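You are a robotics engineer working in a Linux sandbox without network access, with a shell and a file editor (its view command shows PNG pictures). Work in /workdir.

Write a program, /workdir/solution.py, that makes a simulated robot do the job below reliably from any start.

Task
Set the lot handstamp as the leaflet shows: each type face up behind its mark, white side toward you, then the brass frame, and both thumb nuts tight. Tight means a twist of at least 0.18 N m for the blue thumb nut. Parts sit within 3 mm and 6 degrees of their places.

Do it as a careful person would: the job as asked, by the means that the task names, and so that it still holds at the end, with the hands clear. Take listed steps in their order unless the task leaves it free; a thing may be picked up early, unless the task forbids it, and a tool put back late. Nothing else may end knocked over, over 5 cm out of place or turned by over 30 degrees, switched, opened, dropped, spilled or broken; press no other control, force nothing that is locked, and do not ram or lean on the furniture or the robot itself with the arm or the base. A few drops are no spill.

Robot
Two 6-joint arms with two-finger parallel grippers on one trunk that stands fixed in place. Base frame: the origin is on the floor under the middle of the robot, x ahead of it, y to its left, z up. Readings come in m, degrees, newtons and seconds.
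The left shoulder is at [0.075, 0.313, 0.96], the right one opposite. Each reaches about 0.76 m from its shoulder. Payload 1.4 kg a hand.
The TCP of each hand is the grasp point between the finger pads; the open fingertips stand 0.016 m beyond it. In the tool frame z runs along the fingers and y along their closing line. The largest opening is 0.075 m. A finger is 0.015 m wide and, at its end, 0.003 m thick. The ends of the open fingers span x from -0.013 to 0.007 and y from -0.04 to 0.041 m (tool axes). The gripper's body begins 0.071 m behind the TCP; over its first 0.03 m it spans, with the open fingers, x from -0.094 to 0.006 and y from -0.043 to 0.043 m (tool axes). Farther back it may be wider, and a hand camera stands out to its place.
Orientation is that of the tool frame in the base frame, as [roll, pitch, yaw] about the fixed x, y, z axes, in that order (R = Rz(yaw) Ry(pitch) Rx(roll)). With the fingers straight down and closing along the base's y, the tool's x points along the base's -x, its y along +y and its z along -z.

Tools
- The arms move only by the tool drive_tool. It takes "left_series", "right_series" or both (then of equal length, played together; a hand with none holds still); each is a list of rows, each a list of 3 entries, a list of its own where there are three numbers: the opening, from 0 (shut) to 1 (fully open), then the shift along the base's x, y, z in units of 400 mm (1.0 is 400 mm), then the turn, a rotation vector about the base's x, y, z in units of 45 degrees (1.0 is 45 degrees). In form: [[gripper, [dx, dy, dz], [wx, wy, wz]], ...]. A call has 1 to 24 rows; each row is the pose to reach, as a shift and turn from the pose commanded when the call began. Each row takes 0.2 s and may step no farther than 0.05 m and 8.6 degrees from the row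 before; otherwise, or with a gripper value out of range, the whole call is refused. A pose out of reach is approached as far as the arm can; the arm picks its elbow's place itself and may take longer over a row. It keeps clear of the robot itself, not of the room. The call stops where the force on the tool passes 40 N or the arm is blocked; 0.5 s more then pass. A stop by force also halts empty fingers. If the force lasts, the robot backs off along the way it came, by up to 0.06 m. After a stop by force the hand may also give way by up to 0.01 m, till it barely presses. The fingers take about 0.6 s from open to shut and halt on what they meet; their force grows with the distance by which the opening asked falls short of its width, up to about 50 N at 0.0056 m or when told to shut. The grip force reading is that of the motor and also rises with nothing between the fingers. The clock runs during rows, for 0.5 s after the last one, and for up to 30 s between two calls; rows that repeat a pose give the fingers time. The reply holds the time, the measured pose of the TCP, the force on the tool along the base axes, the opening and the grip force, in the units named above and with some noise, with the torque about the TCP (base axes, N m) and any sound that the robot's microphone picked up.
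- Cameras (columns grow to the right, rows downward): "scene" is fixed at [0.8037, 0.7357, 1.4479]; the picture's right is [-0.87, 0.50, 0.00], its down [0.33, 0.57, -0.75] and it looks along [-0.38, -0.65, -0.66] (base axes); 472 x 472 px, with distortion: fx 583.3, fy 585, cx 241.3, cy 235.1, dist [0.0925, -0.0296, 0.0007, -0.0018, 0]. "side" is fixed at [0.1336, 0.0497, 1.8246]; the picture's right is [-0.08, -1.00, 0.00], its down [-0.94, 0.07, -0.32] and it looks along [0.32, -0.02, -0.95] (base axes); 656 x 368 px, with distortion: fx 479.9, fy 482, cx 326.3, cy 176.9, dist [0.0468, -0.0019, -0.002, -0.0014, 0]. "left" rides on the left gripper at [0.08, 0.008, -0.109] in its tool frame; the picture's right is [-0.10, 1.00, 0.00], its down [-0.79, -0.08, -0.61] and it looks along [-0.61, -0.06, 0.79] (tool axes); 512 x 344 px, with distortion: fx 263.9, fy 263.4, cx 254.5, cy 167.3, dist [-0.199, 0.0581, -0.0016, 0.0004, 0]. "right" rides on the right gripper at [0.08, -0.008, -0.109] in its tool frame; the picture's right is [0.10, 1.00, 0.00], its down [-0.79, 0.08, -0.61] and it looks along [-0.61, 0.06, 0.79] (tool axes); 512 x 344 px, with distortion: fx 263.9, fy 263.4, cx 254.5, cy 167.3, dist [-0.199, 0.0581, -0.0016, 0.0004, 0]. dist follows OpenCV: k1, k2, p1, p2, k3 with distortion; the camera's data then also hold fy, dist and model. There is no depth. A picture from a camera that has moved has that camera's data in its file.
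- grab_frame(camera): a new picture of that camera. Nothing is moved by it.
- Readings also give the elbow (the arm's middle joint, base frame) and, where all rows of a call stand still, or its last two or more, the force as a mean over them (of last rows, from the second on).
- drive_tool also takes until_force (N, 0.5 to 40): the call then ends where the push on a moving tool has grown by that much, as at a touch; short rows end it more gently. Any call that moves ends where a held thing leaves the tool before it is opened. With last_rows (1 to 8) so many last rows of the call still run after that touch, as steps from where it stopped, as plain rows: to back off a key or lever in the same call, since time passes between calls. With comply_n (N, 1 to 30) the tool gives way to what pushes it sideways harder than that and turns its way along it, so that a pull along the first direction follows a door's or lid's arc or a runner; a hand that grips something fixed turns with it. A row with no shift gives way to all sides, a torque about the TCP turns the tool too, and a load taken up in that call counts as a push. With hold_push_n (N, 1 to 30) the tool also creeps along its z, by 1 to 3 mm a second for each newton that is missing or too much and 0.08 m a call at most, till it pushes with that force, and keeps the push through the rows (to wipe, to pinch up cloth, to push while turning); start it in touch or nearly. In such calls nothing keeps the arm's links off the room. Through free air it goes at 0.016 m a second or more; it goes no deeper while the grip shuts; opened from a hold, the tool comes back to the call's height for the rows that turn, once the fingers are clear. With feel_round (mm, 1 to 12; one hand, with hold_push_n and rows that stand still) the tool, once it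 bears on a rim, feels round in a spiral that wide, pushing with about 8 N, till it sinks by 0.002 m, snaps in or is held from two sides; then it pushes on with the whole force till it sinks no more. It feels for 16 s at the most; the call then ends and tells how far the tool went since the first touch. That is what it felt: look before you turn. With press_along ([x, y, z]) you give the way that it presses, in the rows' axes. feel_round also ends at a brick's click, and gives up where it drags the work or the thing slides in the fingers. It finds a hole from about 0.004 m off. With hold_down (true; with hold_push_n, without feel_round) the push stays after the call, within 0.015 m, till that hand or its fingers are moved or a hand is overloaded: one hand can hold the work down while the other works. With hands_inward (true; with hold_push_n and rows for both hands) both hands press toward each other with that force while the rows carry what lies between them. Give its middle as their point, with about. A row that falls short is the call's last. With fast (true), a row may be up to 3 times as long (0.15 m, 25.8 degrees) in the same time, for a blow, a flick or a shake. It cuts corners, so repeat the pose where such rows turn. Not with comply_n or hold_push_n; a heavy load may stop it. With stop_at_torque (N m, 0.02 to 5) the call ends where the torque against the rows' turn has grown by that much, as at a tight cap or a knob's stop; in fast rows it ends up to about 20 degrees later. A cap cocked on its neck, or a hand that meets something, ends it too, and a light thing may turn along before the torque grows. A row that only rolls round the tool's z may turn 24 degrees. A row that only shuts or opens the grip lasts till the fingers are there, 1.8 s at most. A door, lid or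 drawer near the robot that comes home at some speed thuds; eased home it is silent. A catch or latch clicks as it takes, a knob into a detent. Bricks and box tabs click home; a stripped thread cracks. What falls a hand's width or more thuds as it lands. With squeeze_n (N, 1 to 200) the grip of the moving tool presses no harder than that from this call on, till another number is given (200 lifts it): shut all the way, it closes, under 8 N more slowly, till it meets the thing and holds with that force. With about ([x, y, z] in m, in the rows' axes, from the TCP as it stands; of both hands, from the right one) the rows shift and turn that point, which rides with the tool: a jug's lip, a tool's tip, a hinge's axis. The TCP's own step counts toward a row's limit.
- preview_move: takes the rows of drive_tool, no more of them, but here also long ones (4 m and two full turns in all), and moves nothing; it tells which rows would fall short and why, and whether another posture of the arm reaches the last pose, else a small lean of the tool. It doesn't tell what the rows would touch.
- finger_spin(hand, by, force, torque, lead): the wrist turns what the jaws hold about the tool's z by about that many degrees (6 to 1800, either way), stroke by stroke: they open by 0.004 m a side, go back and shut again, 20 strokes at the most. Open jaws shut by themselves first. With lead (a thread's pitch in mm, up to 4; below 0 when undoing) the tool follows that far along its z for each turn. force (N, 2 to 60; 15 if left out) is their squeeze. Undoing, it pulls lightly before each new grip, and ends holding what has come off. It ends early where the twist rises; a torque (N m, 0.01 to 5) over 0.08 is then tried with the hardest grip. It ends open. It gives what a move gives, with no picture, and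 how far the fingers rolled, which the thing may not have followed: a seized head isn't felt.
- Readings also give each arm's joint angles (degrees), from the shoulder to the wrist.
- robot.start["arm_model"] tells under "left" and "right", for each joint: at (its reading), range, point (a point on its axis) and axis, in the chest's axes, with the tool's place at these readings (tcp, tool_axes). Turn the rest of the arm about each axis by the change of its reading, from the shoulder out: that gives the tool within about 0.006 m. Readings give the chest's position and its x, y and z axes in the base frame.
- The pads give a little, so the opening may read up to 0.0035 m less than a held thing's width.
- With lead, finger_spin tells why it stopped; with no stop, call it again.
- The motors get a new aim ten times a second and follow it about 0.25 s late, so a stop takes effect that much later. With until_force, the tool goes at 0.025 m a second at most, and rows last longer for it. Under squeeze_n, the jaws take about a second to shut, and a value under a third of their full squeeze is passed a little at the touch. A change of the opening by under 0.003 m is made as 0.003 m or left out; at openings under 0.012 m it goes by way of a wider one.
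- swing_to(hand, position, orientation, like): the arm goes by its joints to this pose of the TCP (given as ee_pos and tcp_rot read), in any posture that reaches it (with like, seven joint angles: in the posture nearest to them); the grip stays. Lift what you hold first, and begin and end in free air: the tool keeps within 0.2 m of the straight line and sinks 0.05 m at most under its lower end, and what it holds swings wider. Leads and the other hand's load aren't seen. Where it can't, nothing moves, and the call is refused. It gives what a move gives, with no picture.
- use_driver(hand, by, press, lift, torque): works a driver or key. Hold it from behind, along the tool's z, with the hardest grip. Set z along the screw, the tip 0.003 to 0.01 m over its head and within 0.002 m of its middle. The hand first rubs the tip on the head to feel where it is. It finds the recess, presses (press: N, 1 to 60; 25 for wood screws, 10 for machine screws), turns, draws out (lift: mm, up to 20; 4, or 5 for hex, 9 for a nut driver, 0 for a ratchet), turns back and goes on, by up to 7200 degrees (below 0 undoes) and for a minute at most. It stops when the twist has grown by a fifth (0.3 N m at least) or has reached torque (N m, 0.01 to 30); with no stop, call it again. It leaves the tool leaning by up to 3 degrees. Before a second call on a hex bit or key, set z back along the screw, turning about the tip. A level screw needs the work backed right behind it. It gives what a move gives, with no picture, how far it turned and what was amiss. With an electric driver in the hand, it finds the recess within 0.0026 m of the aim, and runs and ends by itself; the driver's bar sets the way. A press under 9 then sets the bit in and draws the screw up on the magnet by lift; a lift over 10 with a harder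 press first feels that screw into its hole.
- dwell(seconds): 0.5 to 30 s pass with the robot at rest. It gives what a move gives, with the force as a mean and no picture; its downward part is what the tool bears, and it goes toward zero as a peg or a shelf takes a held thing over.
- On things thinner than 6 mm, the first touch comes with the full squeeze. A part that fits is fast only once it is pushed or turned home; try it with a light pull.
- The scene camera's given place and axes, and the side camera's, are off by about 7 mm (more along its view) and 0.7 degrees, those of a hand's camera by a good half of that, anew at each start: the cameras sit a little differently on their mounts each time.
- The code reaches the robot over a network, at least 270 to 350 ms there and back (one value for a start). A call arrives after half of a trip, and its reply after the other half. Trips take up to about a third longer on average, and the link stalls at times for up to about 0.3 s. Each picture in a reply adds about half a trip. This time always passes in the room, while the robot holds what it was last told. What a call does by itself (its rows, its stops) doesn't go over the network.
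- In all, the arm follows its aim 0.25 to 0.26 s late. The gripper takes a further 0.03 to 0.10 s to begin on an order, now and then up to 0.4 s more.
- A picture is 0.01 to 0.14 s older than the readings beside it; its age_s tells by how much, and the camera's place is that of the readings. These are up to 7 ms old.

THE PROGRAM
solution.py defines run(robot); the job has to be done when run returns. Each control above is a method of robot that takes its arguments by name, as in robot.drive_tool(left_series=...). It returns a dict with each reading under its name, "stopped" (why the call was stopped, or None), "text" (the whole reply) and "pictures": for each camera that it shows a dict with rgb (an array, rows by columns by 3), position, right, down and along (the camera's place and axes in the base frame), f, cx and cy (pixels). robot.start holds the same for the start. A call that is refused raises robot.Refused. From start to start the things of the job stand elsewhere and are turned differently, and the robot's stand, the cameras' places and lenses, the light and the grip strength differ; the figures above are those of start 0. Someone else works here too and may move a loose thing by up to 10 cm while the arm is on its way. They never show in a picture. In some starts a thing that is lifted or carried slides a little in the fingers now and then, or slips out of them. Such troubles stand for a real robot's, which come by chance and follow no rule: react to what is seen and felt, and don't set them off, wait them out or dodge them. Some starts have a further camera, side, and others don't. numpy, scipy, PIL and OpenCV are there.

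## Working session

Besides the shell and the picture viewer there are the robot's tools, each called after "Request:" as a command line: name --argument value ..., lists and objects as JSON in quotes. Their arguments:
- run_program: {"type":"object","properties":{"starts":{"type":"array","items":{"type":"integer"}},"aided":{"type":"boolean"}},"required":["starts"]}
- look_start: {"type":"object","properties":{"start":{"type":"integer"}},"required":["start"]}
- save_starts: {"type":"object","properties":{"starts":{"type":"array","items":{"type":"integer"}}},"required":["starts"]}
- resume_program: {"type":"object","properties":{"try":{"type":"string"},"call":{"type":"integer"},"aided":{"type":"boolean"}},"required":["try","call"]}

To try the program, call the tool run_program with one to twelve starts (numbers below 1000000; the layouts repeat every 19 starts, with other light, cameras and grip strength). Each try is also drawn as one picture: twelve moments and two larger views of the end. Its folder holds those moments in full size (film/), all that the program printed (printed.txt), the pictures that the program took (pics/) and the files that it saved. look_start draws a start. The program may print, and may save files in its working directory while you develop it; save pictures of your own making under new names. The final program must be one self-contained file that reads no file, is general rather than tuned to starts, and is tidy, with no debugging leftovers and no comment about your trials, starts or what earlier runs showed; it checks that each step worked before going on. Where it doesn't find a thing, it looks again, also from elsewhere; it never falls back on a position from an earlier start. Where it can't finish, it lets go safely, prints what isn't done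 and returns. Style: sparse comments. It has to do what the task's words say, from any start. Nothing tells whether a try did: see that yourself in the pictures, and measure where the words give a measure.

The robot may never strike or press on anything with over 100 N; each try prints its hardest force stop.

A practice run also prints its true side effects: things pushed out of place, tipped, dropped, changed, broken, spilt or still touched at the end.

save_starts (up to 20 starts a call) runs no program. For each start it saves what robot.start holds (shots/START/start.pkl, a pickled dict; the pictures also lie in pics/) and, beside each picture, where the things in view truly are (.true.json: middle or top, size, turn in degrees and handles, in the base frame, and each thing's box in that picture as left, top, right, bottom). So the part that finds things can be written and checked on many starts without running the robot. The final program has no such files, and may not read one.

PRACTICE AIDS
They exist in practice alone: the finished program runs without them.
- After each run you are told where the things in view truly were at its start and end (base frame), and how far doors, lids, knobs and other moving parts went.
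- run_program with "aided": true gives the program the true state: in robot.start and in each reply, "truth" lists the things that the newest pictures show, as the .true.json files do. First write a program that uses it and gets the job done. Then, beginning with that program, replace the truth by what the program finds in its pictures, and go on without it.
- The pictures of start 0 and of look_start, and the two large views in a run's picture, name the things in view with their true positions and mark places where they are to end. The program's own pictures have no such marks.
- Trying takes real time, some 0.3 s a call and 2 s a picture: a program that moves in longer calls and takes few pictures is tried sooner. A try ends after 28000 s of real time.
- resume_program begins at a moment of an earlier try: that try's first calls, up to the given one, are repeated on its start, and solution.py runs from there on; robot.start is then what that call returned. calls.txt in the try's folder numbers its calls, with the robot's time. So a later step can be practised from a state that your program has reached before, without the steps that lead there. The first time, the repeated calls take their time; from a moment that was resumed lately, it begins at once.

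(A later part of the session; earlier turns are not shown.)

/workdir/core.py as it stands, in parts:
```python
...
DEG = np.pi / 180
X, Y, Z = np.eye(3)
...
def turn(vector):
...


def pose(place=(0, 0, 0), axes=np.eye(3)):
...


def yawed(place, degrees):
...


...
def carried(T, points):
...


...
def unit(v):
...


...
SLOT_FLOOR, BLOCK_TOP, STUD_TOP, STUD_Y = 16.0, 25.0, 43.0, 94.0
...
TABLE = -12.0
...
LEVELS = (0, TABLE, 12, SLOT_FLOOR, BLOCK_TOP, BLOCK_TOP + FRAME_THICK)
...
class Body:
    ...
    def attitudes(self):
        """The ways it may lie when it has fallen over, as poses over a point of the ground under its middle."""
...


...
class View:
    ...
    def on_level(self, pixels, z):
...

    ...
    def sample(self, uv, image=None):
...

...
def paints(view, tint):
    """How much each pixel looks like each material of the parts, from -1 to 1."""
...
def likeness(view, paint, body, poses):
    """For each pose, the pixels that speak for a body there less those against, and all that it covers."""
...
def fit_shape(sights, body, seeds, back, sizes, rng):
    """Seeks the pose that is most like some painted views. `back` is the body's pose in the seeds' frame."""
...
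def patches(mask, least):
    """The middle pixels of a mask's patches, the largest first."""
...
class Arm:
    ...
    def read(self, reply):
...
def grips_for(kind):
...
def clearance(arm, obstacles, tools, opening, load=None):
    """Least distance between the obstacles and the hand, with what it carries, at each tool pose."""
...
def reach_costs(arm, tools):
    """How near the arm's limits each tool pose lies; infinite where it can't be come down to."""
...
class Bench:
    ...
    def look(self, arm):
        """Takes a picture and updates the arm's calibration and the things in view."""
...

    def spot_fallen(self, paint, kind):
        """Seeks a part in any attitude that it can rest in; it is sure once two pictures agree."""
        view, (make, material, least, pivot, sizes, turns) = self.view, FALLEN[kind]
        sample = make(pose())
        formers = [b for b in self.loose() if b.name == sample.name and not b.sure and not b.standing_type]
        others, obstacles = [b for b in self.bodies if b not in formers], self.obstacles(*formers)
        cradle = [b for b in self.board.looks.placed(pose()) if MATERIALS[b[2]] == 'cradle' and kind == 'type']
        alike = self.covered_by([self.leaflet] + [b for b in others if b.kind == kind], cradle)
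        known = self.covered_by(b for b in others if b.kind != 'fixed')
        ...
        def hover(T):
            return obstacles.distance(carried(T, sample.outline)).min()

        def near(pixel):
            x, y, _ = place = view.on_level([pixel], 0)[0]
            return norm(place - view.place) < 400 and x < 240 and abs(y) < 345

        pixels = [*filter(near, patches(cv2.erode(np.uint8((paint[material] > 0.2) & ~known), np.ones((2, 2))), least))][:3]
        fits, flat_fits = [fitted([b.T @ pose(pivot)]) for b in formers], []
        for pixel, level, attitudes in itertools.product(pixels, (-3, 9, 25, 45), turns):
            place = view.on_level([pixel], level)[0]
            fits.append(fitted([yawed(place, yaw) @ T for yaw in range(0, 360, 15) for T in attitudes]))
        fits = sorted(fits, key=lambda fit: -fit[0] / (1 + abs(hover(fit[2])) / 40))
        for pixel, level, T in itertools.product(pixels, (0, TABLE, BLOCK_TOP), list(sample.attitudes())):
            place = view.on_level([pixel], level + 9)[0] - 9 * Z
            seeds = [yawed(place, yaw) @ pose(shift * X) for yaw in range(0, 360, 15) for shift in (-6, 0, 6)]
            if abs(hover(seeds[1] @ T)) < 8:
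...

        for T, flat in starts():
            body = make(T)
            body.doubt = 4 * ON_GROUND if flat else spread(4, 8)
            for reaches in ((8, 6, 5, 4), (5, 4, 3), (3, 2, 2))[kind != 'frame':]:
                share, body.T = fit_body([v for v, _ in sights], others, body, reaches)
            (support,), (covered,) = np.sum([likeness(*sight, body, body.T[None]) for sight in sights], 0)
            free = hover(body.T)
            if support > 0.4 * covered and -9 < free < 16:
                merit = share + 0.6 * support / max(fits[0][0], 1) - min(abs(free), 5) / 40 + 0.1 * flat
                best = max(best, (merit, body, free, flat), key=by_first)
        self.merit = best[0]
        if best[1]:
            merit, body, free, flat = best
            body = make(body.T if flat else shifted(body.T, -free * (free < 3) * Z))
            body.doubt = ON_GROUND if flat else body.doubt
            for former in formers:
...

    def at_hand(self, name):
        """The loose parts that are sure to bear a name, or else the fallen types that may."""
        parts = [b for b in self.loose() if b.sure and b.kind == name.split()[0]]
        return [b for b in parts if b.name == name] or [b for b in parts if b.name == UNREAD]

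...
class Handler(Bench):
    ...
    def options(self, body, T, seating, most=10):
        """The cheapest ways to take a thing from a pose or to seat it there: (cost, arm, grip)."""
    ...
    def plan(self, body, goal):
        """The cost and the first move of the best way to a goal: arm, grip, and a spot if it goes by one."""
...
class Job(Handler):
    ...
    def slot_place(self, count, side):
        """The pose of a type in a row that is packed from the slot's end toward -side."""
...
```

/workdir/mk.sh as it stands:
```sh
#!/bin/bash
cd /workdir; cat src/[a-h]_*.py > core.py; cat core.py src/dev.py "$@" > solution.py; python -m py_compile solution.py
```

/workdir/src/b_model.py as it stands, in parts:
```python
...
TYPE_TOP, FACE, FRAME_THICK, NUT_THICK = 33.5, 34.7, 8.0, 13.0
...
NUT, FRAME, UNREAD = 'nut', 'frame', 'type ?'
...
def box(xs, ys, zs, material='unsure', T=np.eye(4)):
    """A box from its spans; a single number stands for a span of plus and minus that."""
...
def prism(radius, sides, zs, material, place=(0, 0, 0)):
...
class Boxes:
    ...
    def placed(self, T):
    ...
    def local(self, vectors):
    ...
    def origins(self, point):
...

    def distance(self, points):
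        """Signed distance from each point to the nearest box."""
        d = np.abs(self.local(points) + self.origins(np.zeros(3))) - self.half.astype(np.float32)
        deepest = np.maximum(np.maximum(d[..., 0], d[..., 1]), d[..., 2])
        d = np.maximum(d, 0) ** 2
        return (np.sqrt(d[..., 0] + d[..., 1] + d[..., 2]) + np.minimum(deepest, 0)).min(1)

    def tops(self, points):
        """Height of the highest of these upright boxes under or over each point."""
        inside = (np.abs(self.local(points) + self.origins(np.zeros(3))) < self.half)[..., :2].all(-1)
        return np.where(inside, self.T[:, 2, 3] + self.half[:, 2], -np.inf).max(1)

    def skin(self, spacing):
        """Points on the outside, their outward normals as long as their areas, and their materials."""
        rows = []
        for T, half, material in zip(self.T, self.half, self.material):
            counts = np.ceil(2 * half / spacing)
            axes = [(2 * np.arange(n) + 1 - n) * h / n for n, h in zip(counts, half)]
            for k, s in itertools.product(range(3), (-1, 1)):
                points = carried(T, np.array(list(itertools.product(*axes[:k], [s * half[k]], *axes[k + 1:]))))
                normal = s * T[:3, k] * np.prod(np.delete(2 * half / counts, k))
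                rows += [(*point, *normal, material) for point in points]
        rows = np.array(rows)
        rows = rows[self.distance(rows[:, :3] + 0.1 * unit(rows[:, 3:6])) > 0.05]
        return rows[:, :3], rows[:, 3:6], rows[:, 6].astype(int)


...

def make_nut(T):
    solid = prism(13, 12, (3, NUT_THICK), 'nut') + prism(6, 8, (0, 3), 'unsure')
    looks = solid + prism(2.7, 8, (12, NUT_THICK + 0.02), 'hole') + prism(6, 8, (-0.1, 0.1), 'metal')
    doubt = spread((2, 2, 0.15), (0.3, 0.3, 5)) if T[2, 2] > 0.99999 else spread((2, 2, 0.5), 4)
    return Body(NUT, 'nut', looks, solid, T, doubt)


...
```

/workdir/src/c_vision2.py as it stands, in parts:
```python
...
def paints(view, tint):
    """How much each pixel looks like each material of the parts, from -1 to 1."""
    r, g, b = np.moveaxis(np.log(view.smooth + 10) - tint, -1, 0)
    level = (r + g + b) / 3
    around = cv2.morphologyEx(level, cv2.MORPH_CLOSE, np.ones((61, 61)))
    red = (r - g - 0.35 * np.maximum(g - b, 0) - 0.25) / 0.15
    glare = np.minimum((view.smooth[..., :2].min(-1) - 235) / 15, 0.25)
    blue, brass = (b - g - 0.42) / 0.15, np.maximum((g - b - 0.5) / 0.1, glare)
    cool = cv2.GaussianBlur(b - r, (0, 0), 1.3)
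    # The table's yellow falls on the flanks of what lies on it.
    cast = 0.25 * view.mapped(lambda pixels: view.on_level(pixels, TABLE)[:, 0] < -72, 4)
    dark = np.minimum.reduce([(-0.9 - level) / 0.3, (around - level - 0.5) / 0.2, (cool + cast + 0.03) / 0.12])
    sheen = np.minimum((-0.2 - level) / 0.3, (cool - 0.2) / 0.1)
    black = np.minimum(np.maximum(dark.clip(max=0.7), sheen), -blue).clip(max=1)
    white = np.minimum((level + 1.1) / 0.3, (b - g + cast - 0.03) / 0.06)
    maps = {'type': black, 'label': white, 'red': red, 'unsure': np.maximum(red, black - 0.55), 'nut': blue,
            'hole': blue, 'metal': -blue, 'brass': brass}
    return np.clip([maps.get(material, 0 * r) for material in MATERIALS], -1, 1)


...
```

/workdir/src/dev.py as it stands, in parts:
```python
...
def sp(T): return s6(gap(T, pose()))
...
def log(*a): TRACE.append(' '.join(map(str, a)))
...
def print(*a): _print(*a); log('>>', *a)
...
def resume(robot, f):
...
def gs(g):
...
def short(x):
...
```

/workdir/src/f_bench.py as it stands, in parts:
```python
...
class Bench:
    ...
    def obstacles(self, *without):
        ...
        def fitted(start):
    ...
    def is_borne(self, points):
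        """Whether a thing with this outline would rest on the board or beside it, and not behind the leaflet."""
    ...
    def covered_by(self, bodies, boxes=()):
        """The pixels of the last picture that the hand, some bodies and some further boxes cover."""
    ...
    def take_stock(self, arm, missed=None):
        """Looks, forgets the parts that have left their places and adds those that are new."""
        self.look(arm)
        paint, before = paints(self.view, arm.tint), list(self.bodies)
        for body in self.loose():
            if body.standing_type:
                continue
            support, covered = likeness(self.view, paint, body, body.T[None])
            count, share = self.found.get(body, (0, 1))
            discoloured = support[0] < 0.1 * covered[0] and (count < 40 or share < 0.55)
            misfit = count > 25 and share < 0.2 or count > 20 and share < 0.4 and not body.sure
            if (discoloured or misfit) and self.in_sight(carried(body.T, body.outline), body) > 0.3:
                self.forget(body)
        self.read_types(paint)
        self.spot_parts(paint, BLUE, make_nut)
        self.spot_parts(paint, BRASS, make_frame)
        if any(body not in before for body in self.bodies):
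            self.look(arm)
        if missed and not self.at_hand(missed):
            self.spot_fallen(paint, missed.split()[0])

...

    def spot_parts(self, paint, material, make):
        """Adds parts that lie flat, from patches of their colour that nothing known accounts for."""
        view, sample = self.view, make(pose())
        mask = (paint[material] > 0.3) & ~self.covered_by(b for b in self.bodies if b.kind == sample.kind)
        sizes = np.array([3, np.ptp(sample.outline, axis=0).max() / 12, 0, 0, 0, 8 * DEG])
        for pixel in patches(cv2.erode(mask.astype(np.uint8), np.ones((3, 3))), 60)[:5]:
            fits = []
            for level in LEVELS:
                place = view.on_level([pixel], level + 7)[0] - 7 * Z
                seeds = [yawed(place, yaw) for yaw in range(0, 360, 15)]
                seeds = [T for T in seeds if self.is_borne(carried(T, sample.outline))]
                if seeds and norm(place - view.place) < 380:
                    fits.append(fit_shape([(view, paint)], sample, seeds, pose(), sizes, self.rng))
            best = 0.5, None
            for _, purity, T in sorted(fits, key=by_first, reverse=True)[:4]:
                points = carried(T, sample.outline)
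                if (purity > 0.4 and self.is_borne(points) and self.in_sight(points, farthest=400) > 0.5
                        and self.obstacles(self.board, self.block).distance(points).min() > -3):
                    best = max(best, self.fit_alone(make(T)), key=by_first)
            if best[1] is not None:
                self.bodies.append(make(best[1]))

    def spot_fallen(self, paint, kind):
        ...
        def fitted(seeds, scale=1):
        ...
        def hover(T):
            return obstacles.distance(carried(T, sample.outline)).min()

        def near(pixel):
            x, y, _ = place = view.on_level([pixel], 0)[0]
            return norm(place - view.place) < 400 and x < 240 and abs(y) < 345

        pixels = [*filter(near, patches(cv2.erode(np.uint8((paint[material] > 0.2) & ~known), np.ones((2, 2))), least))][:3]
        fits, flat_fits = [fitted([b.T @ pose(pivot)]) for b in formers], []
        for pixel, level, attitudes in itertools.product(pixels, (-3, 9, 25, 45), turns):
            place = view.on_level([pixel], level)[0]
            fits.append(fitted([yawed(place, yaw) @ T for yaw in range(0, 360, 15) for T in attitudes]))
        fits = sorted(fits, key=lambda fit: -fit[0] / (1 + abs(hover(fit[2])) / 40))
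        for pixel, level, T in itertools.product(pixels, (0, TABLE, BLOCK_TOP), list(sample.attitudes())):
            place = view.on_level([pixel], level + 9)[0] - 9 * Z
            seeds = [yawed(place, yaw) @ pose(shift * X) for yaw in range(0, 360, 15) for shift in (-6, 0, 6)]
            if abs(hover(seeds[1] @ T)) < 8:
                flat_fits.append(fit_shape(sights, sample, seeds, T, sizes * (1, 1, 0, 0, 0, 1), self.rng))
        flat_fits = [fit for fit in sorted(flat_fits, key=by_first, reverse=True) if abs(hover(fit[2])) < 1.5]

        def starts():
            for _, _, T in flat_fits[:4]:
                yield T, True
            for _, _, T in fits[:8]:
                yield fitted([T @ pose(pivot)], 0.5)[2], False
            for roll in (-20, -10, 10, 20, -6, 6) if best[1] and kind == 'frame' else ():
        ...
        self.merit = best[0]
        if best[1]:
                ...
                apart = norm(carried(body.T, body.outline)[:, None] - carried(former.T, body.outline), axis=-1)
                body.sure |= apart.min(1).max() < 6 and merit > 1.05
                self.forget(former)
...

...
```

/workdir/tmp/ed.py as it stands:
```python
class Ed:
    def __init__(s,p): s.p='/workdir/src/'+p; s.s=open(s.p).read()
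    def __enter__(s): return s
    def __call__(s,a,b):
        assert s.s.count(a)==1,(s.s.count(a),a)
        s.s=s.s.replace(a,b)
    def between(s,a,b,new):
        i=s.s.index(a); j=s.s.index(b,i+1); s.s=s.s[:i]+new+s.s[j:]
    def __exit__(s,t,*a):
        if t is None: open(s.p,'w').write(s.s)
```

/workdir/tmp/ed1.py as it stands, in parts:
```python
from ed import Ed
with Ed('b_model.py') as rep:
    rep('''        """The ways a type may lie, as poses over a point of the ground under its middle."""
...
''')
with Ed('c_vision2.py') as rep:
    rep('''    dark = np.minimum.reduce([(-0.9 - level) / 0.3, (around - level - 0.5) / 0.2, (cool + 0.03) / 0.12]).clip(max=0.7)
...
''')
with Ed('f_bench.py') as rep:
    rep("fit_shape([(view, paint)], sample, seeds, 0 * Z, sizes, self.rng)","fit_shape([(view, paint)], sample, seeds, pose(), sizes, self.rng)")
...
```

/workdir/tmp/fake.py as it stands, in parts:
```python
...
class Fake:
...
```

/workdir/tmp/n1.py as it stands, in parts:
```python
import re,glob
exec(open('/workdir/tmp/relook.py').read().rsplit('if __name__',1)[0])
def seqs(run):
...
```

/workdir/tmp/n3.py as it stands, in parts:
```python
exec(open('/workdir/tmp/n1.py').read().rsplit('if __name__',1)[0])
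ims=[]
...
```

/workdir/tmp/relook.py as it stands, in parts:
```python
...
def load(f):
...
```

View /workdir/tmp/v2.png

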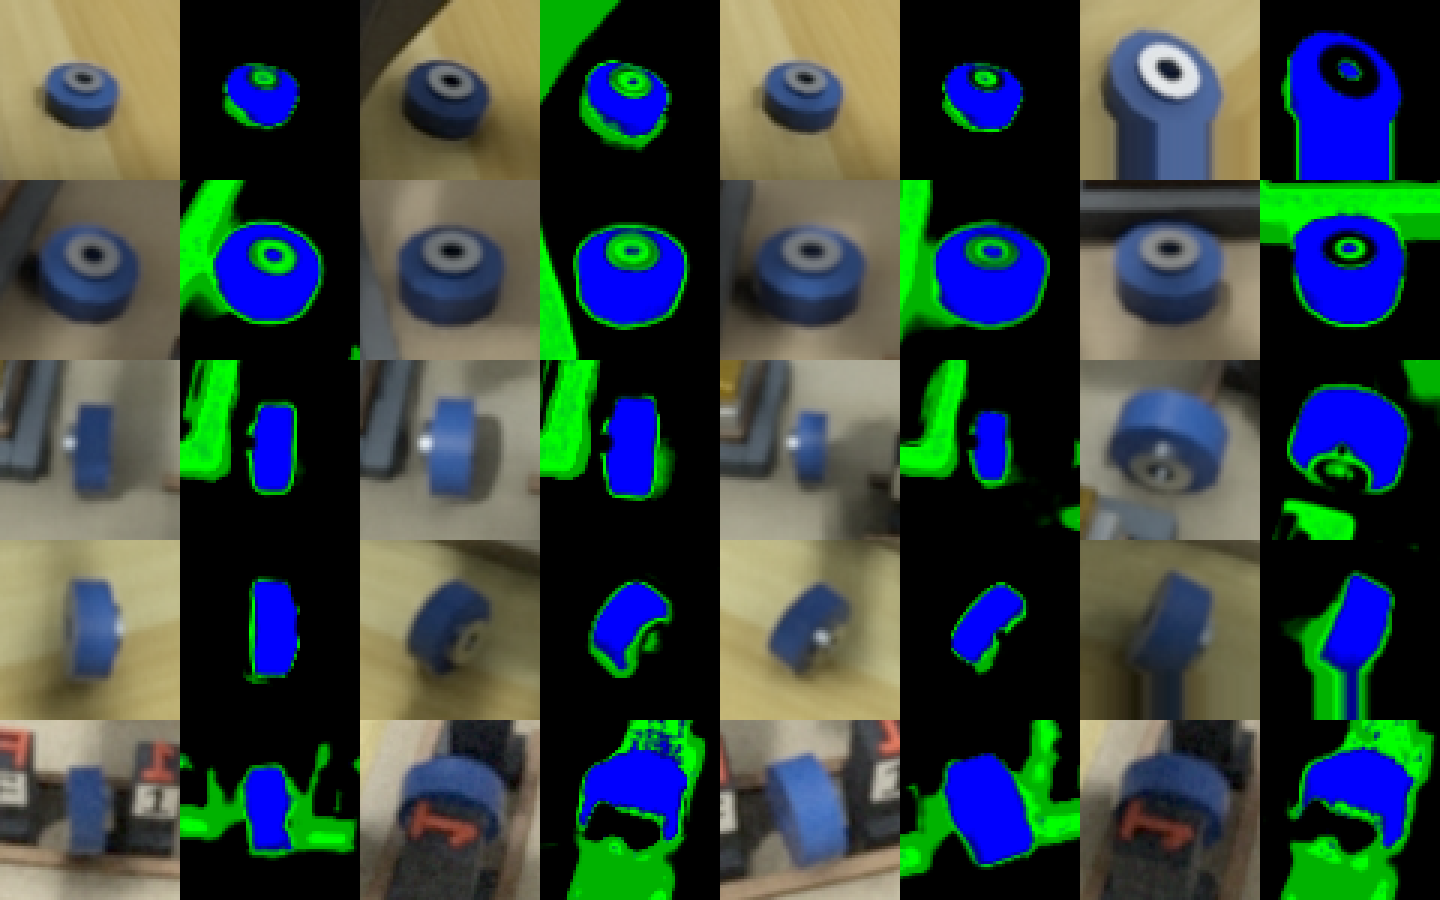

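```bash
cd /workdir; cat > tmp/n4.py <<'E'
exec(open('/workdir/tmp/n1.py').read().rsplit('if __name__',1)[0])
import inspect
src=open('core.py').read(); i=src.index('    def spot_fallen'); k=src.index('    def at_hand')
f='class D:\n'+src[i:k].replace("            if support > 0.4","            print('  cand',flat,'%.2f sup %.0f cov %.0f free %.1f'%(share,support,covered,free),sp(body.T))\n            if support > 0.4").replace("        fits, flat_fits =","        print('pixels',pixels,'alike %.2f known %.2f'%(alike.mean(),known.mean()))\n        fits, flat_fits =")
exec(f); Job.spot_fallen=D.spot_fallen
kind=sys.argv[1]
for a in sys.argv[2:]:
    j,arm,p=load('runs/'+a+'.pkl'); j.bodies=[b for b in j.bodies if b.kind!=kind or b.seated or b.standing_type]; j.look(arm); j.sights=[]; print(a); j.spot_fallen(paints(j.view,arm.tint),kind)
E
python tmp/n4.py nut 060_start254/k251 057_start222/k264
```

```text
060_start254/k251
pixels [array([204. ,  39.5])] alike 0.47 known 0.38
  cand True 0.35 sup 168 cov 725 free -0.0 [-118.9 2.0 1.0 | 64.1 72.5 -64.0]
  cand True 0.29 sup 12 cov 1094 free -0.0 [-117.2 -17.1 1.0 | 108.0 -143.9 -0.0]
  cand False 0.14 sup 416 cov 1483 free -3.6 [-113.5 -10.4 -12.9 | -28.7 12.1 132.0]
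  cand False 0.13 sup 460 cov 1446 free -6.0 [-113.4 -12.4 -15.6 | -26.7 14.6 147.4]
  cand False 0.15 sup 431 cov 1530 free 0.3 [-114.7 -10.6 -9.3 | -28.5 12.0 151.7]
  cand False 0.36 sup 353 cov 1620 free 6.1 [-117.2 -9.1 -3.9 | -22.0 12.1 154.2]
  cand False 0.09 sup 326 cov 1778 free 13.8 [-119.8 -5.3 4.9 | -32.7 5.0 136.1]
  cand False 0.91 sup 148 cov 527 free -5.3 [-118.9 -14.6 -3.0 | -68.9 68.3 42.0]
  cand False 0.82 sup 259 cov 401 free -9.8 [-117.9 -17.1 -6.4 | -60.9 87.9 50.4]
  cand False 0.17 sup 73 cov 1803 free 16.6 [-120.7 -10.3 8.0 | -29.8 14.7 117.6]
057_start222/k264
pixels [array([153.5, 105.5])] alike 0.56 known 0.38
  cand True 0.39 sup 289 cov 830 free -0.0 [-103.6 16.5 1.0 | -75.0 65.5 74.9]
  cand True 0.74 sup 214 cov 562 free -0.0 [-109.2 13.7 1.0 | 97.1 -151.6 -0.0]
  cand False 0.60 sup 298 cov 918 free -6.0 [-109.0 12.5 -11.7 | -22.3 37.3 77.2]
  cand False 0.88 sup 376 cov 872 free -10.7 [-112.2 7.3 -13.7 | -28.8 49.7 62.5]
  cand False 0.51 sup 353 cov 938 free -4.0 [-108.8 13.6 -6.3 | -33.1 52.8 68.4]
  cand False 0.86 sup 374 cov 879 free -9.2 [-111.0 8.3 -12.7 | -32.0 44.4 62.9]
  cand False 0.79 sup 331 cov 655 free -10.1 [-112.1 5.4 -5.6 | -64.0 94.2 49.4]
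  cand False 0.81 sup 310 cov 659 free -5.1 [-110.3 12.0 -0.1 | -65.0 94.0 36.9]
  cand False 0.70 sup 220 cov 556 free -2.3 [-110.3 11.8 -0.9 | -50.2 171.6 -2.2]
  cand False 0.17 sup 263 cov 1232 free 13.4 [-97.5 44.0 13.9 | -34.8 41.3 54.3]
```

```bash
cd /workdir; PYTHONPATH=tmp python - <<'E'
from ed import Ed
with Ed('f_bench.py') as rep:
    rep('''            place = view.on_level([pixel], level + 9)[0] - 9 * Z
''','''            middle = carried(T, sample.outline)[:, 2].mean()
            place = view.on_level([pixel], level + middle)[0] - middle * Z
''')
    rep("sizes * (1, 1, 0, 0, 0, 1), self.rng))","np.r_[sizes[:2], 0, 0, 0, 6 * DEG], self.rng))")
with Ed('c_vision2.py') as rep:
    rep("'nut': blue,\n            'hole': blue,","\n            'nut': np.maximum(blue, np.where(cast > 0, black.clip(max=0.1), -1)), 'hole': blue,")
E
./mk.sh; sed -i 's/^exec(f); /f=f.replace("        def starts():","        print(*[(int(a),round(b,2),sp(T)) for a,b,T in flat_fits],self.share,sep=chr(10))\\n        def starts():")\nexec(f); /' tmp/n4.py; python tmp/n4.py nut 060_start254/k251 057_start222/k264; python tmp/mm.py tmp/m.jpg 2 0.75 0 runs/060_start254/k251.jpg runs/057_start222/k264.jpg
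```

```text
060_start254/k251
pixels [array([204. ,  39.5])] alike 0.47 known 0.38
(304, np.float64(0.38), '[-119.0 -17.2 1.0 | -67.7 70.3 67.7]')
(90, np.float64(0.08), '[-117.7 -16.6 1.0 | -95.7 152.5 0.0]')
0.6863947369647166
  cand True 0.53 sup 224 cov 737 free -0.0 [-119.5 -14.5 1.0 | -63.4 72.9 63.4]
  cand True 0.29 sup 82 cov 1096 free -0.0 [-117.4 -16.7 1.0 | 93.2 -154.0 0.0]
  cand False 0.21 sup 560 cov 1549 free 0.9 [-115.2 -8.6 -8.6 | -27.4 12.4 131.9]
  cand False 0.06 sup 599 cov 1477 free -3.6 [-114.0 -11.4 -13.3 | -27.3 11.2 147.4]
  cand False 0.11 sup 546 cov 1597 free 3.6 [-116.3 -7.8 -5.5 | -27.5 10.4 114.8]
  cand False 0.20 sup 522 cov 1594 free 3.7 [-116.0 -7.0 -5.9 | -25.9 13.7 141.0]
  cand False 0.09 sup 538 cov 1741 free 12.3 [-119.1 -5.8 3.2 | -30.2 1.1 115.5]
  cand False 0.13 sup 538 cov 1752 free 12.6 [-119.6 -6.2 4.1 | -31.3 6.9 111.7]
  cand False 0.83 sup 256 cov 540 free -7.9 [-118.8 -14.7 -3.1 | -54.8 100.5 50.9]
  cand False 0.84 sup 261 cov 554 free -2.3 [-120.8 -13.1 2.4 | -56.4 98.6 50.6]
057_start222/k264
pixels [array([153.5, 105.5])] alike 0.56 known 0.38
(518, np.float64(0.58), '[-107.3 14.6 1.0 | -59.1 75.2 59.1]')
(354, np.float64(0.63), '[-109.2 13.3 1.0 | 112.9 140.2 -0.0]')
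0.555164012086987
  cand True 0.58 sup 506 cov 883 free -0.0 [-109.1 13.8 1.0 | -55.2 77.2 55.2]
  cand True 0.74 sup 344 cov 563 free -0.0 [-109.2 13.6 1.0 | -112.1 -140.8 0.0]
  cand False 0.24 sup 546 cov 929 free -4.4 [-108.3 14.1 -8.3 | -25.5 46.1 78.8]
  cand False 1.00 sup 478 cov 690 free -10.4 [-111.9 5.3 -6.5 | -63.4 90.3 51.6]
  cand False 0.33 sup 573 cov 1005 free 0.9 [-106.5 20.3 -0.5 | -42.6 49.9 52.1]
  cand False 0.84 sup 519 cov 888 free -8.5 [-110.8 9.6 -15.3 | -22.3 29.7 60.9]
  cand False 0.96 sup 544 cov 878 free -11.5 [-113.6 7.2 -14.3 | -23.0 52.6 56.3]
  cand False 0.91 sup 455 cov 678 free -7.2 [-110.6 9.5 -2.6 | -61.8 96.2 51.1]
  cand False 0.31 sup 505 cov 1183 free 12.3 [-98.4 39.7 11.1 | -35.4 43.4 62.4]
  cand False 0.37 sup 472 cov 1238 free 13.5 [-97.6 44.5 14.5 | -38.0 39.2 40.8]
```

View /workdir/tmp/m.jpg

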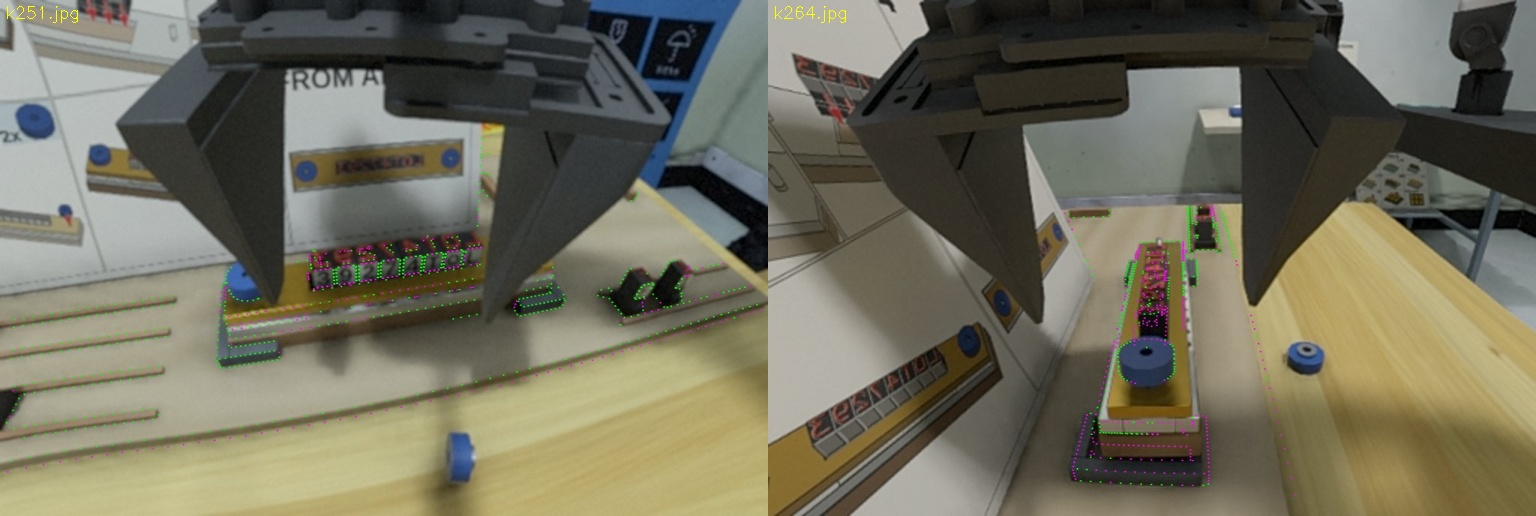

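```bash
cd /workdir; PYTHONPATH=tmp python - <<'E'
from ed import Ed
with Ed('b_model.py') as rep:
    rep('''        inside = (np.abs(self.local(points) + self.origins(np.zeros(3))) < self.half)[..., :2].all(-1)
        return np.where(inside, self.T''','''        inside = (self.beyond(points)[..., :2] < 0).all(-1)
        return np.where(inside, self.T''')
    rep('''    def distance(self, points):
        """Signed distance from each point to the nearest box."""
        d = np.abs(self.local(points) + self.origins(np.zeros(3))) - self.half.astype(np.float32)
''','''    def beyond(self, points):
        """How far each point lies outside each box, along that box's axes."""
        return np.abs(self.local(points) + self.origins(np.zeros(3))) - self.half.astype(np.float32)

    def distance(self, points):
        """Signed distance from each point to the nearest box."""
        d = self.beyond(points)
''')
    rep('''        return rows[:, :3], rows[:, 3:6], rows[:, 6].astype(int)
''','''        overlaps = (self.beyond(rows[:, :3] - 0.05 * unit(rows[:, 3:6])) < 0).all(-1).sum(1, keepdims=True)
        return rows[:, :3], rows[:, 3:6] / np.maximum(overlaps, 1), rows[:, 6].astype(int)
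''')
    rep("prism(6, 8, (0, 3), 'unsure')","prism(6.7, 8, (0, 3), 'unsure')")
    rep("prism(6, 8, (-0.1, 0.1), 'metal')","prism(6.7, 8, (-0.1, 0.1), 'metal')")
E
./mk.sh; export OMP_NUM_THREADS=1 OPENBLAS_NUM_THREADS=1; python tmp/n2.py runs/057_start222 runs/060_start25[048]
```

```text
057 k264 [-113.   12.   -6.] 180 4/-0(1.45)F 4/-0(1.27)!F 4/-0(1.55)F 2/-0(1.59)!F 4/-0(1.52)F 17s
060 k350 [  -4. -140.    6.] 180 1/-0(1.64)F 1/-0(1.62)! 1/-0(1.59)F 1/-0(1.52)!F 1/-0(1.66) 1/-0(1.64)!F 1/-0(1.42)F 1/-0(1.54)! 25s
060 k195 [ -27. -136.   12.] 90 10/1(1.44) 1/0(1.52) 1/0(1.54)! 1/0(1.59) 1/0(1.60)! 4/-19(1.40) 1/0(1.49)F 1/0(1.52)! 31s
060 k251 [-118.   -6.    0.] 90 1/0(1.43) 2/1(1.39)! 4/-0(1.40) 2/-1(1.40)! 17/-34(0.97) - 2/0(1.54) 2/0(1.49)! 25s
060 k215 [ -48. -198.   12.] 90 1/0(1.38) 2/5(1.37)! 6/-3(1.20) 1/1(1.44)! 3/-4(1.23) 1/0(1.29)!F 8/12(1.34) 2/-1(1.42) 18s
```

View /workdir/tmp/v2.png

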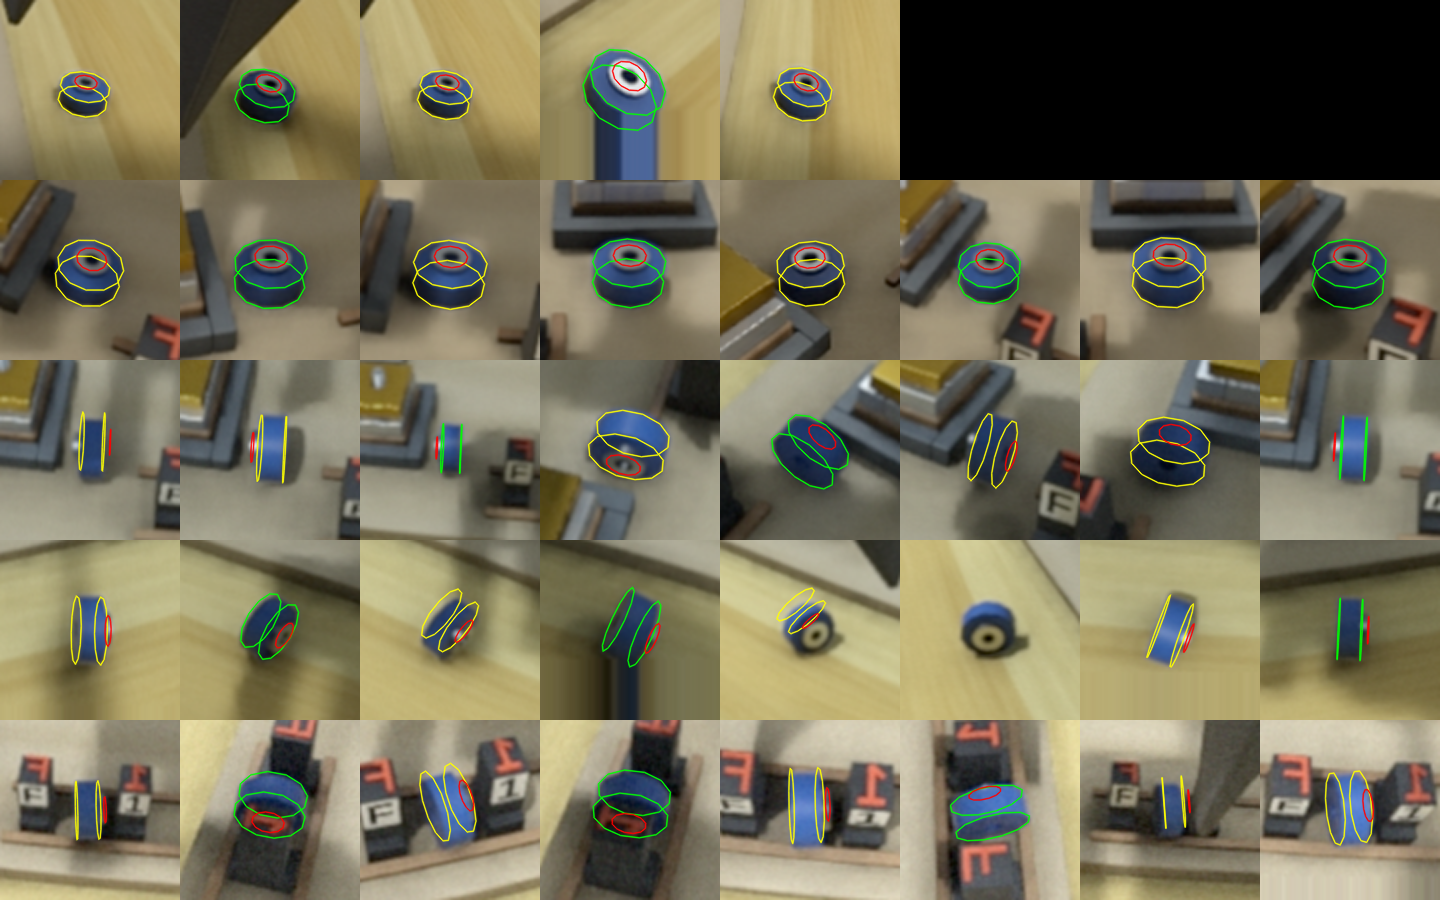

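```bash
cd /workdir; PYTHONPATH=tmp python - <<'E'
from ed import Ed
with Ed('f_bench.py') as rep:
    rep.between("    def spot_parts(","            best = 0.5, None",'''    def fit_flat(self, sights, sample, pixel, attitudes):
        """Fits of a part that rests on level ground at a pixel of the last picture, the best first."""
        sizes, fits = np.array([3, np.ptp(sample.outline, axis=0).max() / 12, 0, 0, 0, 8 * DEG]), []
        for level, attitude in itertools.product(LEVELS, attitudes):
            outline = carried(attitude, sample.outline)
            place = self.view.on_level([pixel], level + outline[:, 2].mean())[0] - outline[:, 2].mean() * Z
            seeds = [yawed(place, yaw) for yaw in range(0, 360, 15)]
            seeds = [T for T in seeds if self.is_borne(carried(T, outline))]
            if seeds and norm(place - self.view.place) < 380:
                fits.append(fit_shape(sights, sample, seeds, attitude, sizes, self.rng))
        return sorted(fits, key=by_first, reverse=True)

    def spot_parts(self, paint, material, make):
        """Adds parts that lie the right way up, from patches of their colour that nothing known accounts for."""
        sights, sample = [(self.view, paint)], make(pose())
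        mask = (paint[material] > 0.3) & ~self.covered_by(b for b in self.bodies if b.kind == sample.kind)
        for pixel in patches(cv2.erode(mask.astype(np.uint8), np.ones((3, 3))), 60)[:5]:
            fits = self.fit_flat(sights, sample, pixel, [pose()])
            if fits and any(fit[0] > 1.05 * fits[0][0] for fit in self.fit_flat(sights, sample, pixel, sample.attitudes())):
                continue
''')
    rep("for _, purity, T in sorted(fits, key=by_first, reverse=True)[:4]:","for _, purity, T in fits[:4]:")
    rep("fits, flat_fits = [fitted([b.T @ pose(pivot)]) for b in formers], []","fits = [fitted([b.T @ pose(pivot)]) for b in formers]")
    rep.between("        for pixel, level, T in itertools.product(pixels, (0, TABLE, BLOCK_TOP)","        def starts():",'''        flat_fits = [fit for pixel in pixels for fit in self.fit_flat(sights, sample, pixel, [pose(), *sample.attitudes()])]
        flat_fits = [fit for fit in sorted(flat_fits, key=by_first, reverse=True) if abs(hover(fit[2])) < 1.5]

''')
E
./mk.sh; export OMP_NUM_THREADS=1 OPENBLAS_NUM_THREADS=1; python tmp/n2.py runs/057_start222 runs/060_start25[048] > tmp/a.txt & python tmp/b3.py runs/060_start252 runs/060_start250 runs/060_start258 runs/060_start262 2>&1 | cut -c1-200; wait; cat tmp/a.txt
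```

```text
060 k029 9 [-142.  233.   -2.] 100 3/-6(1.30) 1/-1(1.43)! 11s
060 k043 9 [-111.    2.   -2.] 100 1/-1(1.57) 1/-0(1.24)! 1/-1(0.84) - 1/-1(1.12)! 2/-4(1.47) 1/-0(1.45)! 35s
060 k098 7 [-190.  131.   -5.] 90 6/12(1.08) - 1/-0(1.11) 1/0(1.19)! 5/9(1.12) 1/0(1.37) 1/0(1.30)! 2/-0(1.28) 58s
060 k031 O [-113.  -10.   -5.] 90 0/0(1.65) 0/0(1.65)! 7s
060 k039 O [-60.   0.   7.] 90 2/-0(1.63) 4s
060 k067 T [-59. -56.   7.] 90 1/0(1.57) 1/0(1.56)! 11s
060 k105 2 [  9. 172.  11.] 103 1/-2(1.54) 1/-4(1.38)! 6/-5(1.38) 16s
060 k114 2 [-113.  -39.   -2.] 100 14/33(1.41) 2/-0(1.67) 2/1(1.36)! 13s
060 k145 9 [-190.   75.   -5.] 90 1/0(1.45) 1/0(1.39)! 17/-36(1.22) 1/0(1.43) 1/0(1.22)! 2/0(1.39) 2/4(1.30)! 1/0(1.27) 44s
060 k264 9 [-184.   78.   -5.] 90 8/10(0.97) 1/-1(1.25) 2/2(1.06)! 20s
060 k077 7 [-148.  240.   -5.] 90 2/-0(1.14) 2/0(1.37)! 1/0(1.50) 1/0(1.38)! 1/-0(1.56) 1/-0(1.59)! 1/-0(1.58) 32s
060 k086 7 [-120.  286.   -5.] 90 - - 4/9(1.45) 1/-0(1.35) 1/-0(1.36)! 1/0(1.60) 24s
060 k126 T [  13. -236.   10.] 100 13/58(1.18) 12/57(1.17)! 1/-1(1.56) 1/-1(1.57)! 23s
060 k015 3 [  8. 191.  11.] 104 30/-22(1.32) 1/2(1.33) 1/3(1.33)! 20/52(1.02) - - 1/1(1.43) 1/0(1.44)! 58s
057 k264 [-113.   12.   -6.] 180 4/-0(1.56) 7/-180(1.27)! 4/-0(1.52) 2/-0(1.60)! 7/-180(1.52) 18s
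060 k350 [  -4. -140.    6.] 180 1/-0(1.64) 1/-0(1.60)! 1/-0(1.61) 1/-0(1.53)! 1/-0(1.63) 1/-0(1.61)! 1/-0(1.45) 1/-0(1.52)! 24s
060 k195 [ -27. -136.   12.] 90 14/2(1.39) 1/0(1.56) 1/1(1.46)! 2/3(1.56) 1/0(1.59)! 7/-20(1.42) 1/0(1.48)F 1/0(1.54)! 30s
060 k251 [-118.   -6.    0.] 90 1/0(1.47) 2/1(1.44)! 2/-1(1.43) 2/-1(1.40)! 15/-34(1.05) - 2/0(1.56) 2/0(1.50)! 28s
060 k215 [ -48. -198.   12.] 90 1/0(1.38) 2/5(1.33)! 1/0(1.38) 1/1(1.40)! 3/-4(1.28) 2/-2(1.32)! 3/0(1.56) 3/0(1.36)! 18s
```

```bash
cd /workdir; PYTHONPATH=tmp python - <<'E'
from ed import Ed
with Ed('f_bench.py') as rep:
    rep("self.fit_flat(sights, sample, pixel, [pose(), *sample.attitudes()])]","self.fit_flat(sights, sample, pixel, sample.attitudes())]")
    rep("body.sure |= apart.min(1).max() < 6 and merit > 1.05","body.sure |= apart.min(1).max() < 6 and body.T[:3, 2] @ former.T[:3, 2] > 0.7 and merit > 1.05")
    rep('''            support, covered = likeness(self.view, paint, body, body.T[None])
            count, share''','''            support, covered = likeness(self.view, paint, body, np.array([body.T, body.T @ TURNED_OVER]))
            count, share''')
    rep('''            if (discoloured or misfit) and self''','''            turned_over = body.kind == 'nut' and support[1] > support[0] + 0.1 * covered[0] + 10
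            if (discoloured or misfit or turned_over) and self''')
with Ed('b_model.py') as rep:
    rep("def make_nut(T):","TURNED_OVER = pose((NUT_THICK + 3) * Z, turn(Y * np.pi))\n\n\ndef make_nut(T):")
E
./mk.sh; cat > tmp/q1.py <<'E'
exec(open('/workdir/tmp/fake.py').read())
j=resume(Fake(262%19),'060_start262/c110.ck')
for b in j.bodies:
    b.__dict__.pop('skin',None)
    if b.kind!='fixed': print(b.name,b.sure,sp(b.T))
b=[b for b in j.bodies if b.name==UNREAD and not b.standing_type][0]
j.whim=0
t=time.time(); o=j.options(b,b.T,False,40); print(len(o),time.time()-t)
for c,a,g in o[:10]: print('%.1f'%c,a.side,gs(g),g.width,sp(b.T@g.tool))
print(short(j.plan(b,j.slot_place(0,j.side))),time.time()-t)
obst=j.obstacles(b); grips=grips_for('type'); tools=b.T@np.array([g.tool for g in grips]); arm=j.arms[0]
rc=reach_costs(arm,tools); rows=[]
for g,T,c in zip(grips,tools,rc):
    if np.isfinite(c): rows.append((min(clearance(arm,obst,[T],o)[0] for o in (g.width,g.opening)),c,g,T))
print(len(rows))
for f,c,g,T in sorted(rows,key=by_first,reverse=True)[:10]:
    near=min(((min(clearance(arm,Boxes(x.solid.placed(x.T)+j.board.solid.placed(pose((0,0,-200)))),[T],o)[0] for o in (g.width,g.opening)),x.name) for x in j.bodies if x is not b))
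    print('%.1f %.1f'%(f,c),gs(g),g.width,carried(g.tool,16*Z[None])[0],near)
E
python tmp/q1.py
```

```text
type E True [-45.3 261.1 -0.0 | -0.2 0.3 0.3]
type 2 True [-45.2 217.0 -0.0 | -0.0 0.1 0.0]
type 9 True [-45.3 305.3 -0.1 | 0.0 -0.1 0.1]
type L True [-45.1 172.9 -0.1 | -0.1 0.2 0.0]
type 4 True [17.0 173.0 0.2 | 0.1 0.0 -0.0]
type O True [-44.8 -305.5 -0.0 | -0.0 0.0 -1.2]
type F True [-45.4 -173.5 -0.0 | 0.1 -0.0 -1.0]
type 1 True [-45.0 -217.2 -0.0 | -0.0 -0.0 0.6]
type T True [-44.7 -261.4 0.0 | -0.0 0.0 -0.3]
nut True [24.3 -264.0 -0.1 | -0.0 0.0 19.2]
nut True [24.6 -194.4 -0.1 | 0.0 0.0 -77.1]
frame True [114.2 -212.8 12.0 | 0.0 0.0 0.1]
type 5 True [16.9 305.2 -0.1 | -0.3 0.3 0.4]
type 7 True [17.3 217.7 0.0 | -0.1 -0.1 1.0]
type ? False [-9.2 190.8 16.1 | -141.2 0.5 -109.8]
0 0.1488337516784668
(inf None None None) 6.916726350784302
46
-1.6 0.0 y180 t110 c14.5 13.8 [-0.5  0.   4.5] (np.float64(-1.5556640625), 'type 4')
-2.3 0.0 y180 t110 c18.0 13.8 [ 3.  -0.   4.5] (np.float64(-2.30511474609375), 'type 4')
-5.4 0.0 y180 t110 c18.0 13.8 [ 3. -0. 22.] (np.float64(-5.393515110015869), 'type 4')
-5.4 0.0 y180 t110 c18.0 13.8 [ 3. -0. 17.] (np.float64(-5.425283908843994), 'type 4')
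-5.5 0.0 y180 t110 c14.5 13.8 [-0.5  0.  17. ] (np.float64(-5.493951797485352), 'type 4')
-6.1 0.0 y180 t110 c14.5 13.8 [-0.5  0.  22. ] (np.float64(-6.076193332672119), 'type 4')
-6.3 0.0 y180 t110 c9.0 13.8 [-0.5  0.  21. ] (np.float64(-6.257411956787109), 'type 4')
-6.4 0.0 y180 t130 c9.0 13.8 [-0.5  0.  21. ] (np.float64(-6.365835666656494), 'type 4')
-6.6 0.0 y180 t135 c9.0 13.8 [-0.5  0.  21. ] (np.float64(-6.562994003295898), 'type 4')
-6.7 0.0 y180 t125 c9.0 13.8 [-0.5  0.  21. ] (np.float64(-6.688192844390869), 'type 4')
```

```bash
cd /workdir; cat src/x16.py; ls runs/058_start213; cat tmp/c1.py | head -40; python - <<'E'
import pickle
L=pickle.load(open('runs/060_start252/log.pkl','rb'))
for k,kw,o in L:
    if 'out of reach' in o.get('text',''): print(o['clock'],[l for l in o['text'].split('\n') if 'reach' in l],o['right_joint angles'],o['right_elbow'],o['right_ee_pos'],o['right_tcp_rot'])
E
```

```text
def main(robot):
    arm = Arm(robot, 'left'); rng = np.random.default_rng(int(time.time())); out = []
    T0 = arm.forward(arm.aim)[0]
    while len(out) < 700:
        T = grip_pose((rng.uniform(190, 370), rng.uniform(-200, 330), rng.uniform(715, 880)), rng.uniform(-180, 180), rng.uniform(-50, 50))
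        q, room = arm.joints_for(T)
        if room < 8: continue
        via = shifted(T, (90, 0, 40))
        qv, rv = arm.joints_for(via)
        if rv < 3: continue
        path = np.vstack([np.linspace(arm.aim, qv, 7)[1:], np.linspace(qv, q, 3)[1:]])
        steps = gap(arm.forward(path)[0], T0)
        rows = [[1.0, (s[:3] / 400).tolist(), (s[3:] / DEG / 45).tolist()] for s in steps]
        try: r = robot.preview_move(left_series=rows)
        except robot.Refused as e: _print('refused', e); continue
        out.append((T, q, r['text']))
        if len(out) < 6: _print(r['text'])
    pickle.dump(out, open('probe.pkl', 'wb'))
calls.txt
film
film.png
log.pkl
pics
printed.txt
probe.pkl
solution.py
trace.txt
import sys;sys.path.insert(0,'.')
from geo import *
from model0 import *
from kin import Kin
from scipy.optimize import least_squares
np.set_printoptions(precision=2,suppress=True,linewidth=170)
G=pickle.load(open('tmp/G.pkl','rb'));S=model(G);print({k:round(float(v),1) for k,v in G.items()})
start=pickle.load(open('shots/10/start.pkl','rb'));mount=pickle.load(open('tmp/mount10.pkl','rb'))
P=pickle.load(open('tmp/poses3.pkl','rb'));O=np.array([.428,0,.722])
def Jpose(c,P,n):
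    Pc=(P-c.t)@c.R;u=c.pix(Pc);g=np.stack([((c.pix(Pc+1e-6*c.R[k])-u)*n).sum(1)/1e-6 for k in range(3)],1)
    return np.c_[-g,-np.cross(P-c.t,g)]
def track(c,rs=(10,8,6,4,3,2,2)):
    for rng in rs:
        s=samples(c,S,skip=('table','stud'));off,ok,gr,df=search(c,s,rng);J=Jpose(c,s['P'],s['n'])
        w=ok/(1+(off/(rng*.25))**2)*np.minimum(gr/25,1)/.3**2/4
        d=np.linalg.solve(J.T@(J*w[:,None])+np.diag([1/.005**2]*3+[1/.03**2]*3),J.T@(w*off))
        c.t=c.t+d[:3];c.R=Rot.from_rotvec(d[3:]).as_matrix()@c.R
    return (ok&(abs(off)<1)).mean(),len(off)
def rq(K,st,h): return K.ik(np.array(st[h+'_ee_pos']),rpy(st[h+'_tcp_rot']),np.radians(st[h+'_joint angles'])[K.J])[0]
for h in('left','right'):
    K=Kin(start,h);mt,mR=mount[h]
    N=[n for n in P if n[0]==h[0] and n not in('l08','l09','l10','r05')]
    Q=[rq(K,load(f'runs/005_start10/{n}.pkl').info['state'],h) for n in N]
    def pred(x,q):
        p,R=K.fk(q+x[:6]);return p+R@(mt+x[9:12])-O+x[6:9],R@mR
    def res(x):
        r=[]
        for n,q in zip(N,Q):
            t,R=pred(x,q);r+=[(P[n][0]-t)*1000,Rot.from_matrix(P[n][1]@R.T).as_rotvec(degrees=True)*4]
        return np.r_[np.concatenate(r),x[6:9]/.003,x[9:]/.001,x[:6]/.05]
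    x=least_squares(res,np.zeros(12)).x;print(h,np.degrees(x[:6]),x[6:]*1000)
    for n,q,r in zip(N,Q,res(x)[:-12].reshape(-1,6)): print(n,np.degrees(q).round(),r[:3],r[3:]/4)
    if h=='left':
        out=[]
        for k in range(0,60,2):
            try: c=load('runs/006_start10/left_m%02d.pkl'%k)
            except: break
            q=rq(K,c.info['state'],h);t,R=pred(x,q);c.t,c.R=t,R;c.mask=P['l03'][2];f=track(c)
            pt=c.t-c.R@mR.T@mt;Rt=c.R@mR.T;p0,R0=t-R@mR.T@mt,R@mR.T
239.0 ["right hand out of reach, approached as far as the arm can: row 1 (row 1: the arm would meet the robot's body; short by 0.01 m and 1.0 degrees)"] [60.5, 62.8, 0.0, 58.9, 56.6, 97.6, 60.1] [0.1861, -0.0779, 1.0809] [0.2829, 0.1255, 0.7583] [-177.6, 7.4, -179.6]
271.0 ["right hand out of reach, approached as far as the arm can: row 1 (row 1: the arm would meet the robot's body; short by 0.009 m and 1.0 degrees)"] [59.9, 59.8, 0.0, 64.7, 51.1, 96.4, 58.9] [0.1841, -0.0851, 1.0931] [0.284, 0.125, 0.7588] [179.5, 7.8, -179.2]
487.3 ["right hand out of reach, approached as far as the arm can: row 22 (row 22: the arm would meet the robot's body; short by 0.011 m and 0.0 degrees)"] [61.3, 34.1, 0.0, 134.5, 15.8, 134.7, -88.1] [0.141, -0.153, 1.1789] [0.3156, -0.1418, 0.7895] [175.7, -44.7, -27.0]
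961.2 ["right hand out of reach, approached as far as the arm can: row 2 (row 2: the arm would meet the robot's body; short by 0.004 m and 0.0 degrees)"] [58.0, 59.3, 0.0, 70.5, 71.2, 96.2, 65.6] [0.1912, -0.09, 1.0948] [0.2368, 0.0249, 0.7632] [-158.4, -3.3, 173.0]
1007.7 ["right hand out of reach, approached as far as the arm can: row 2 (row 2: the arm would meet the robot's body; short by 0.003 m and 0.0 degrees)"] [58.4, 61.6, 0.0, 63.7, 76.6, 101.4, 67.0] [0.192, -0.0851, 1.086] [0.2529, 0.0274, 0.7723] [-155.5, 1.4, 174.0]
1030.9 ["right hand out of reach, approached as far as the arm can: row 2 (row 2: the arm would meet the robot's body; short by 0.009 m and 1.0 degrees)"] [59.1, 61.5, 0.0, 62.7, 78.5, 103.0, 68.6] [0.189, -0.0837, 1.0861] [0.2523, 0.0262, 0.7777] [-154.1, 3.0, 173.8]
```

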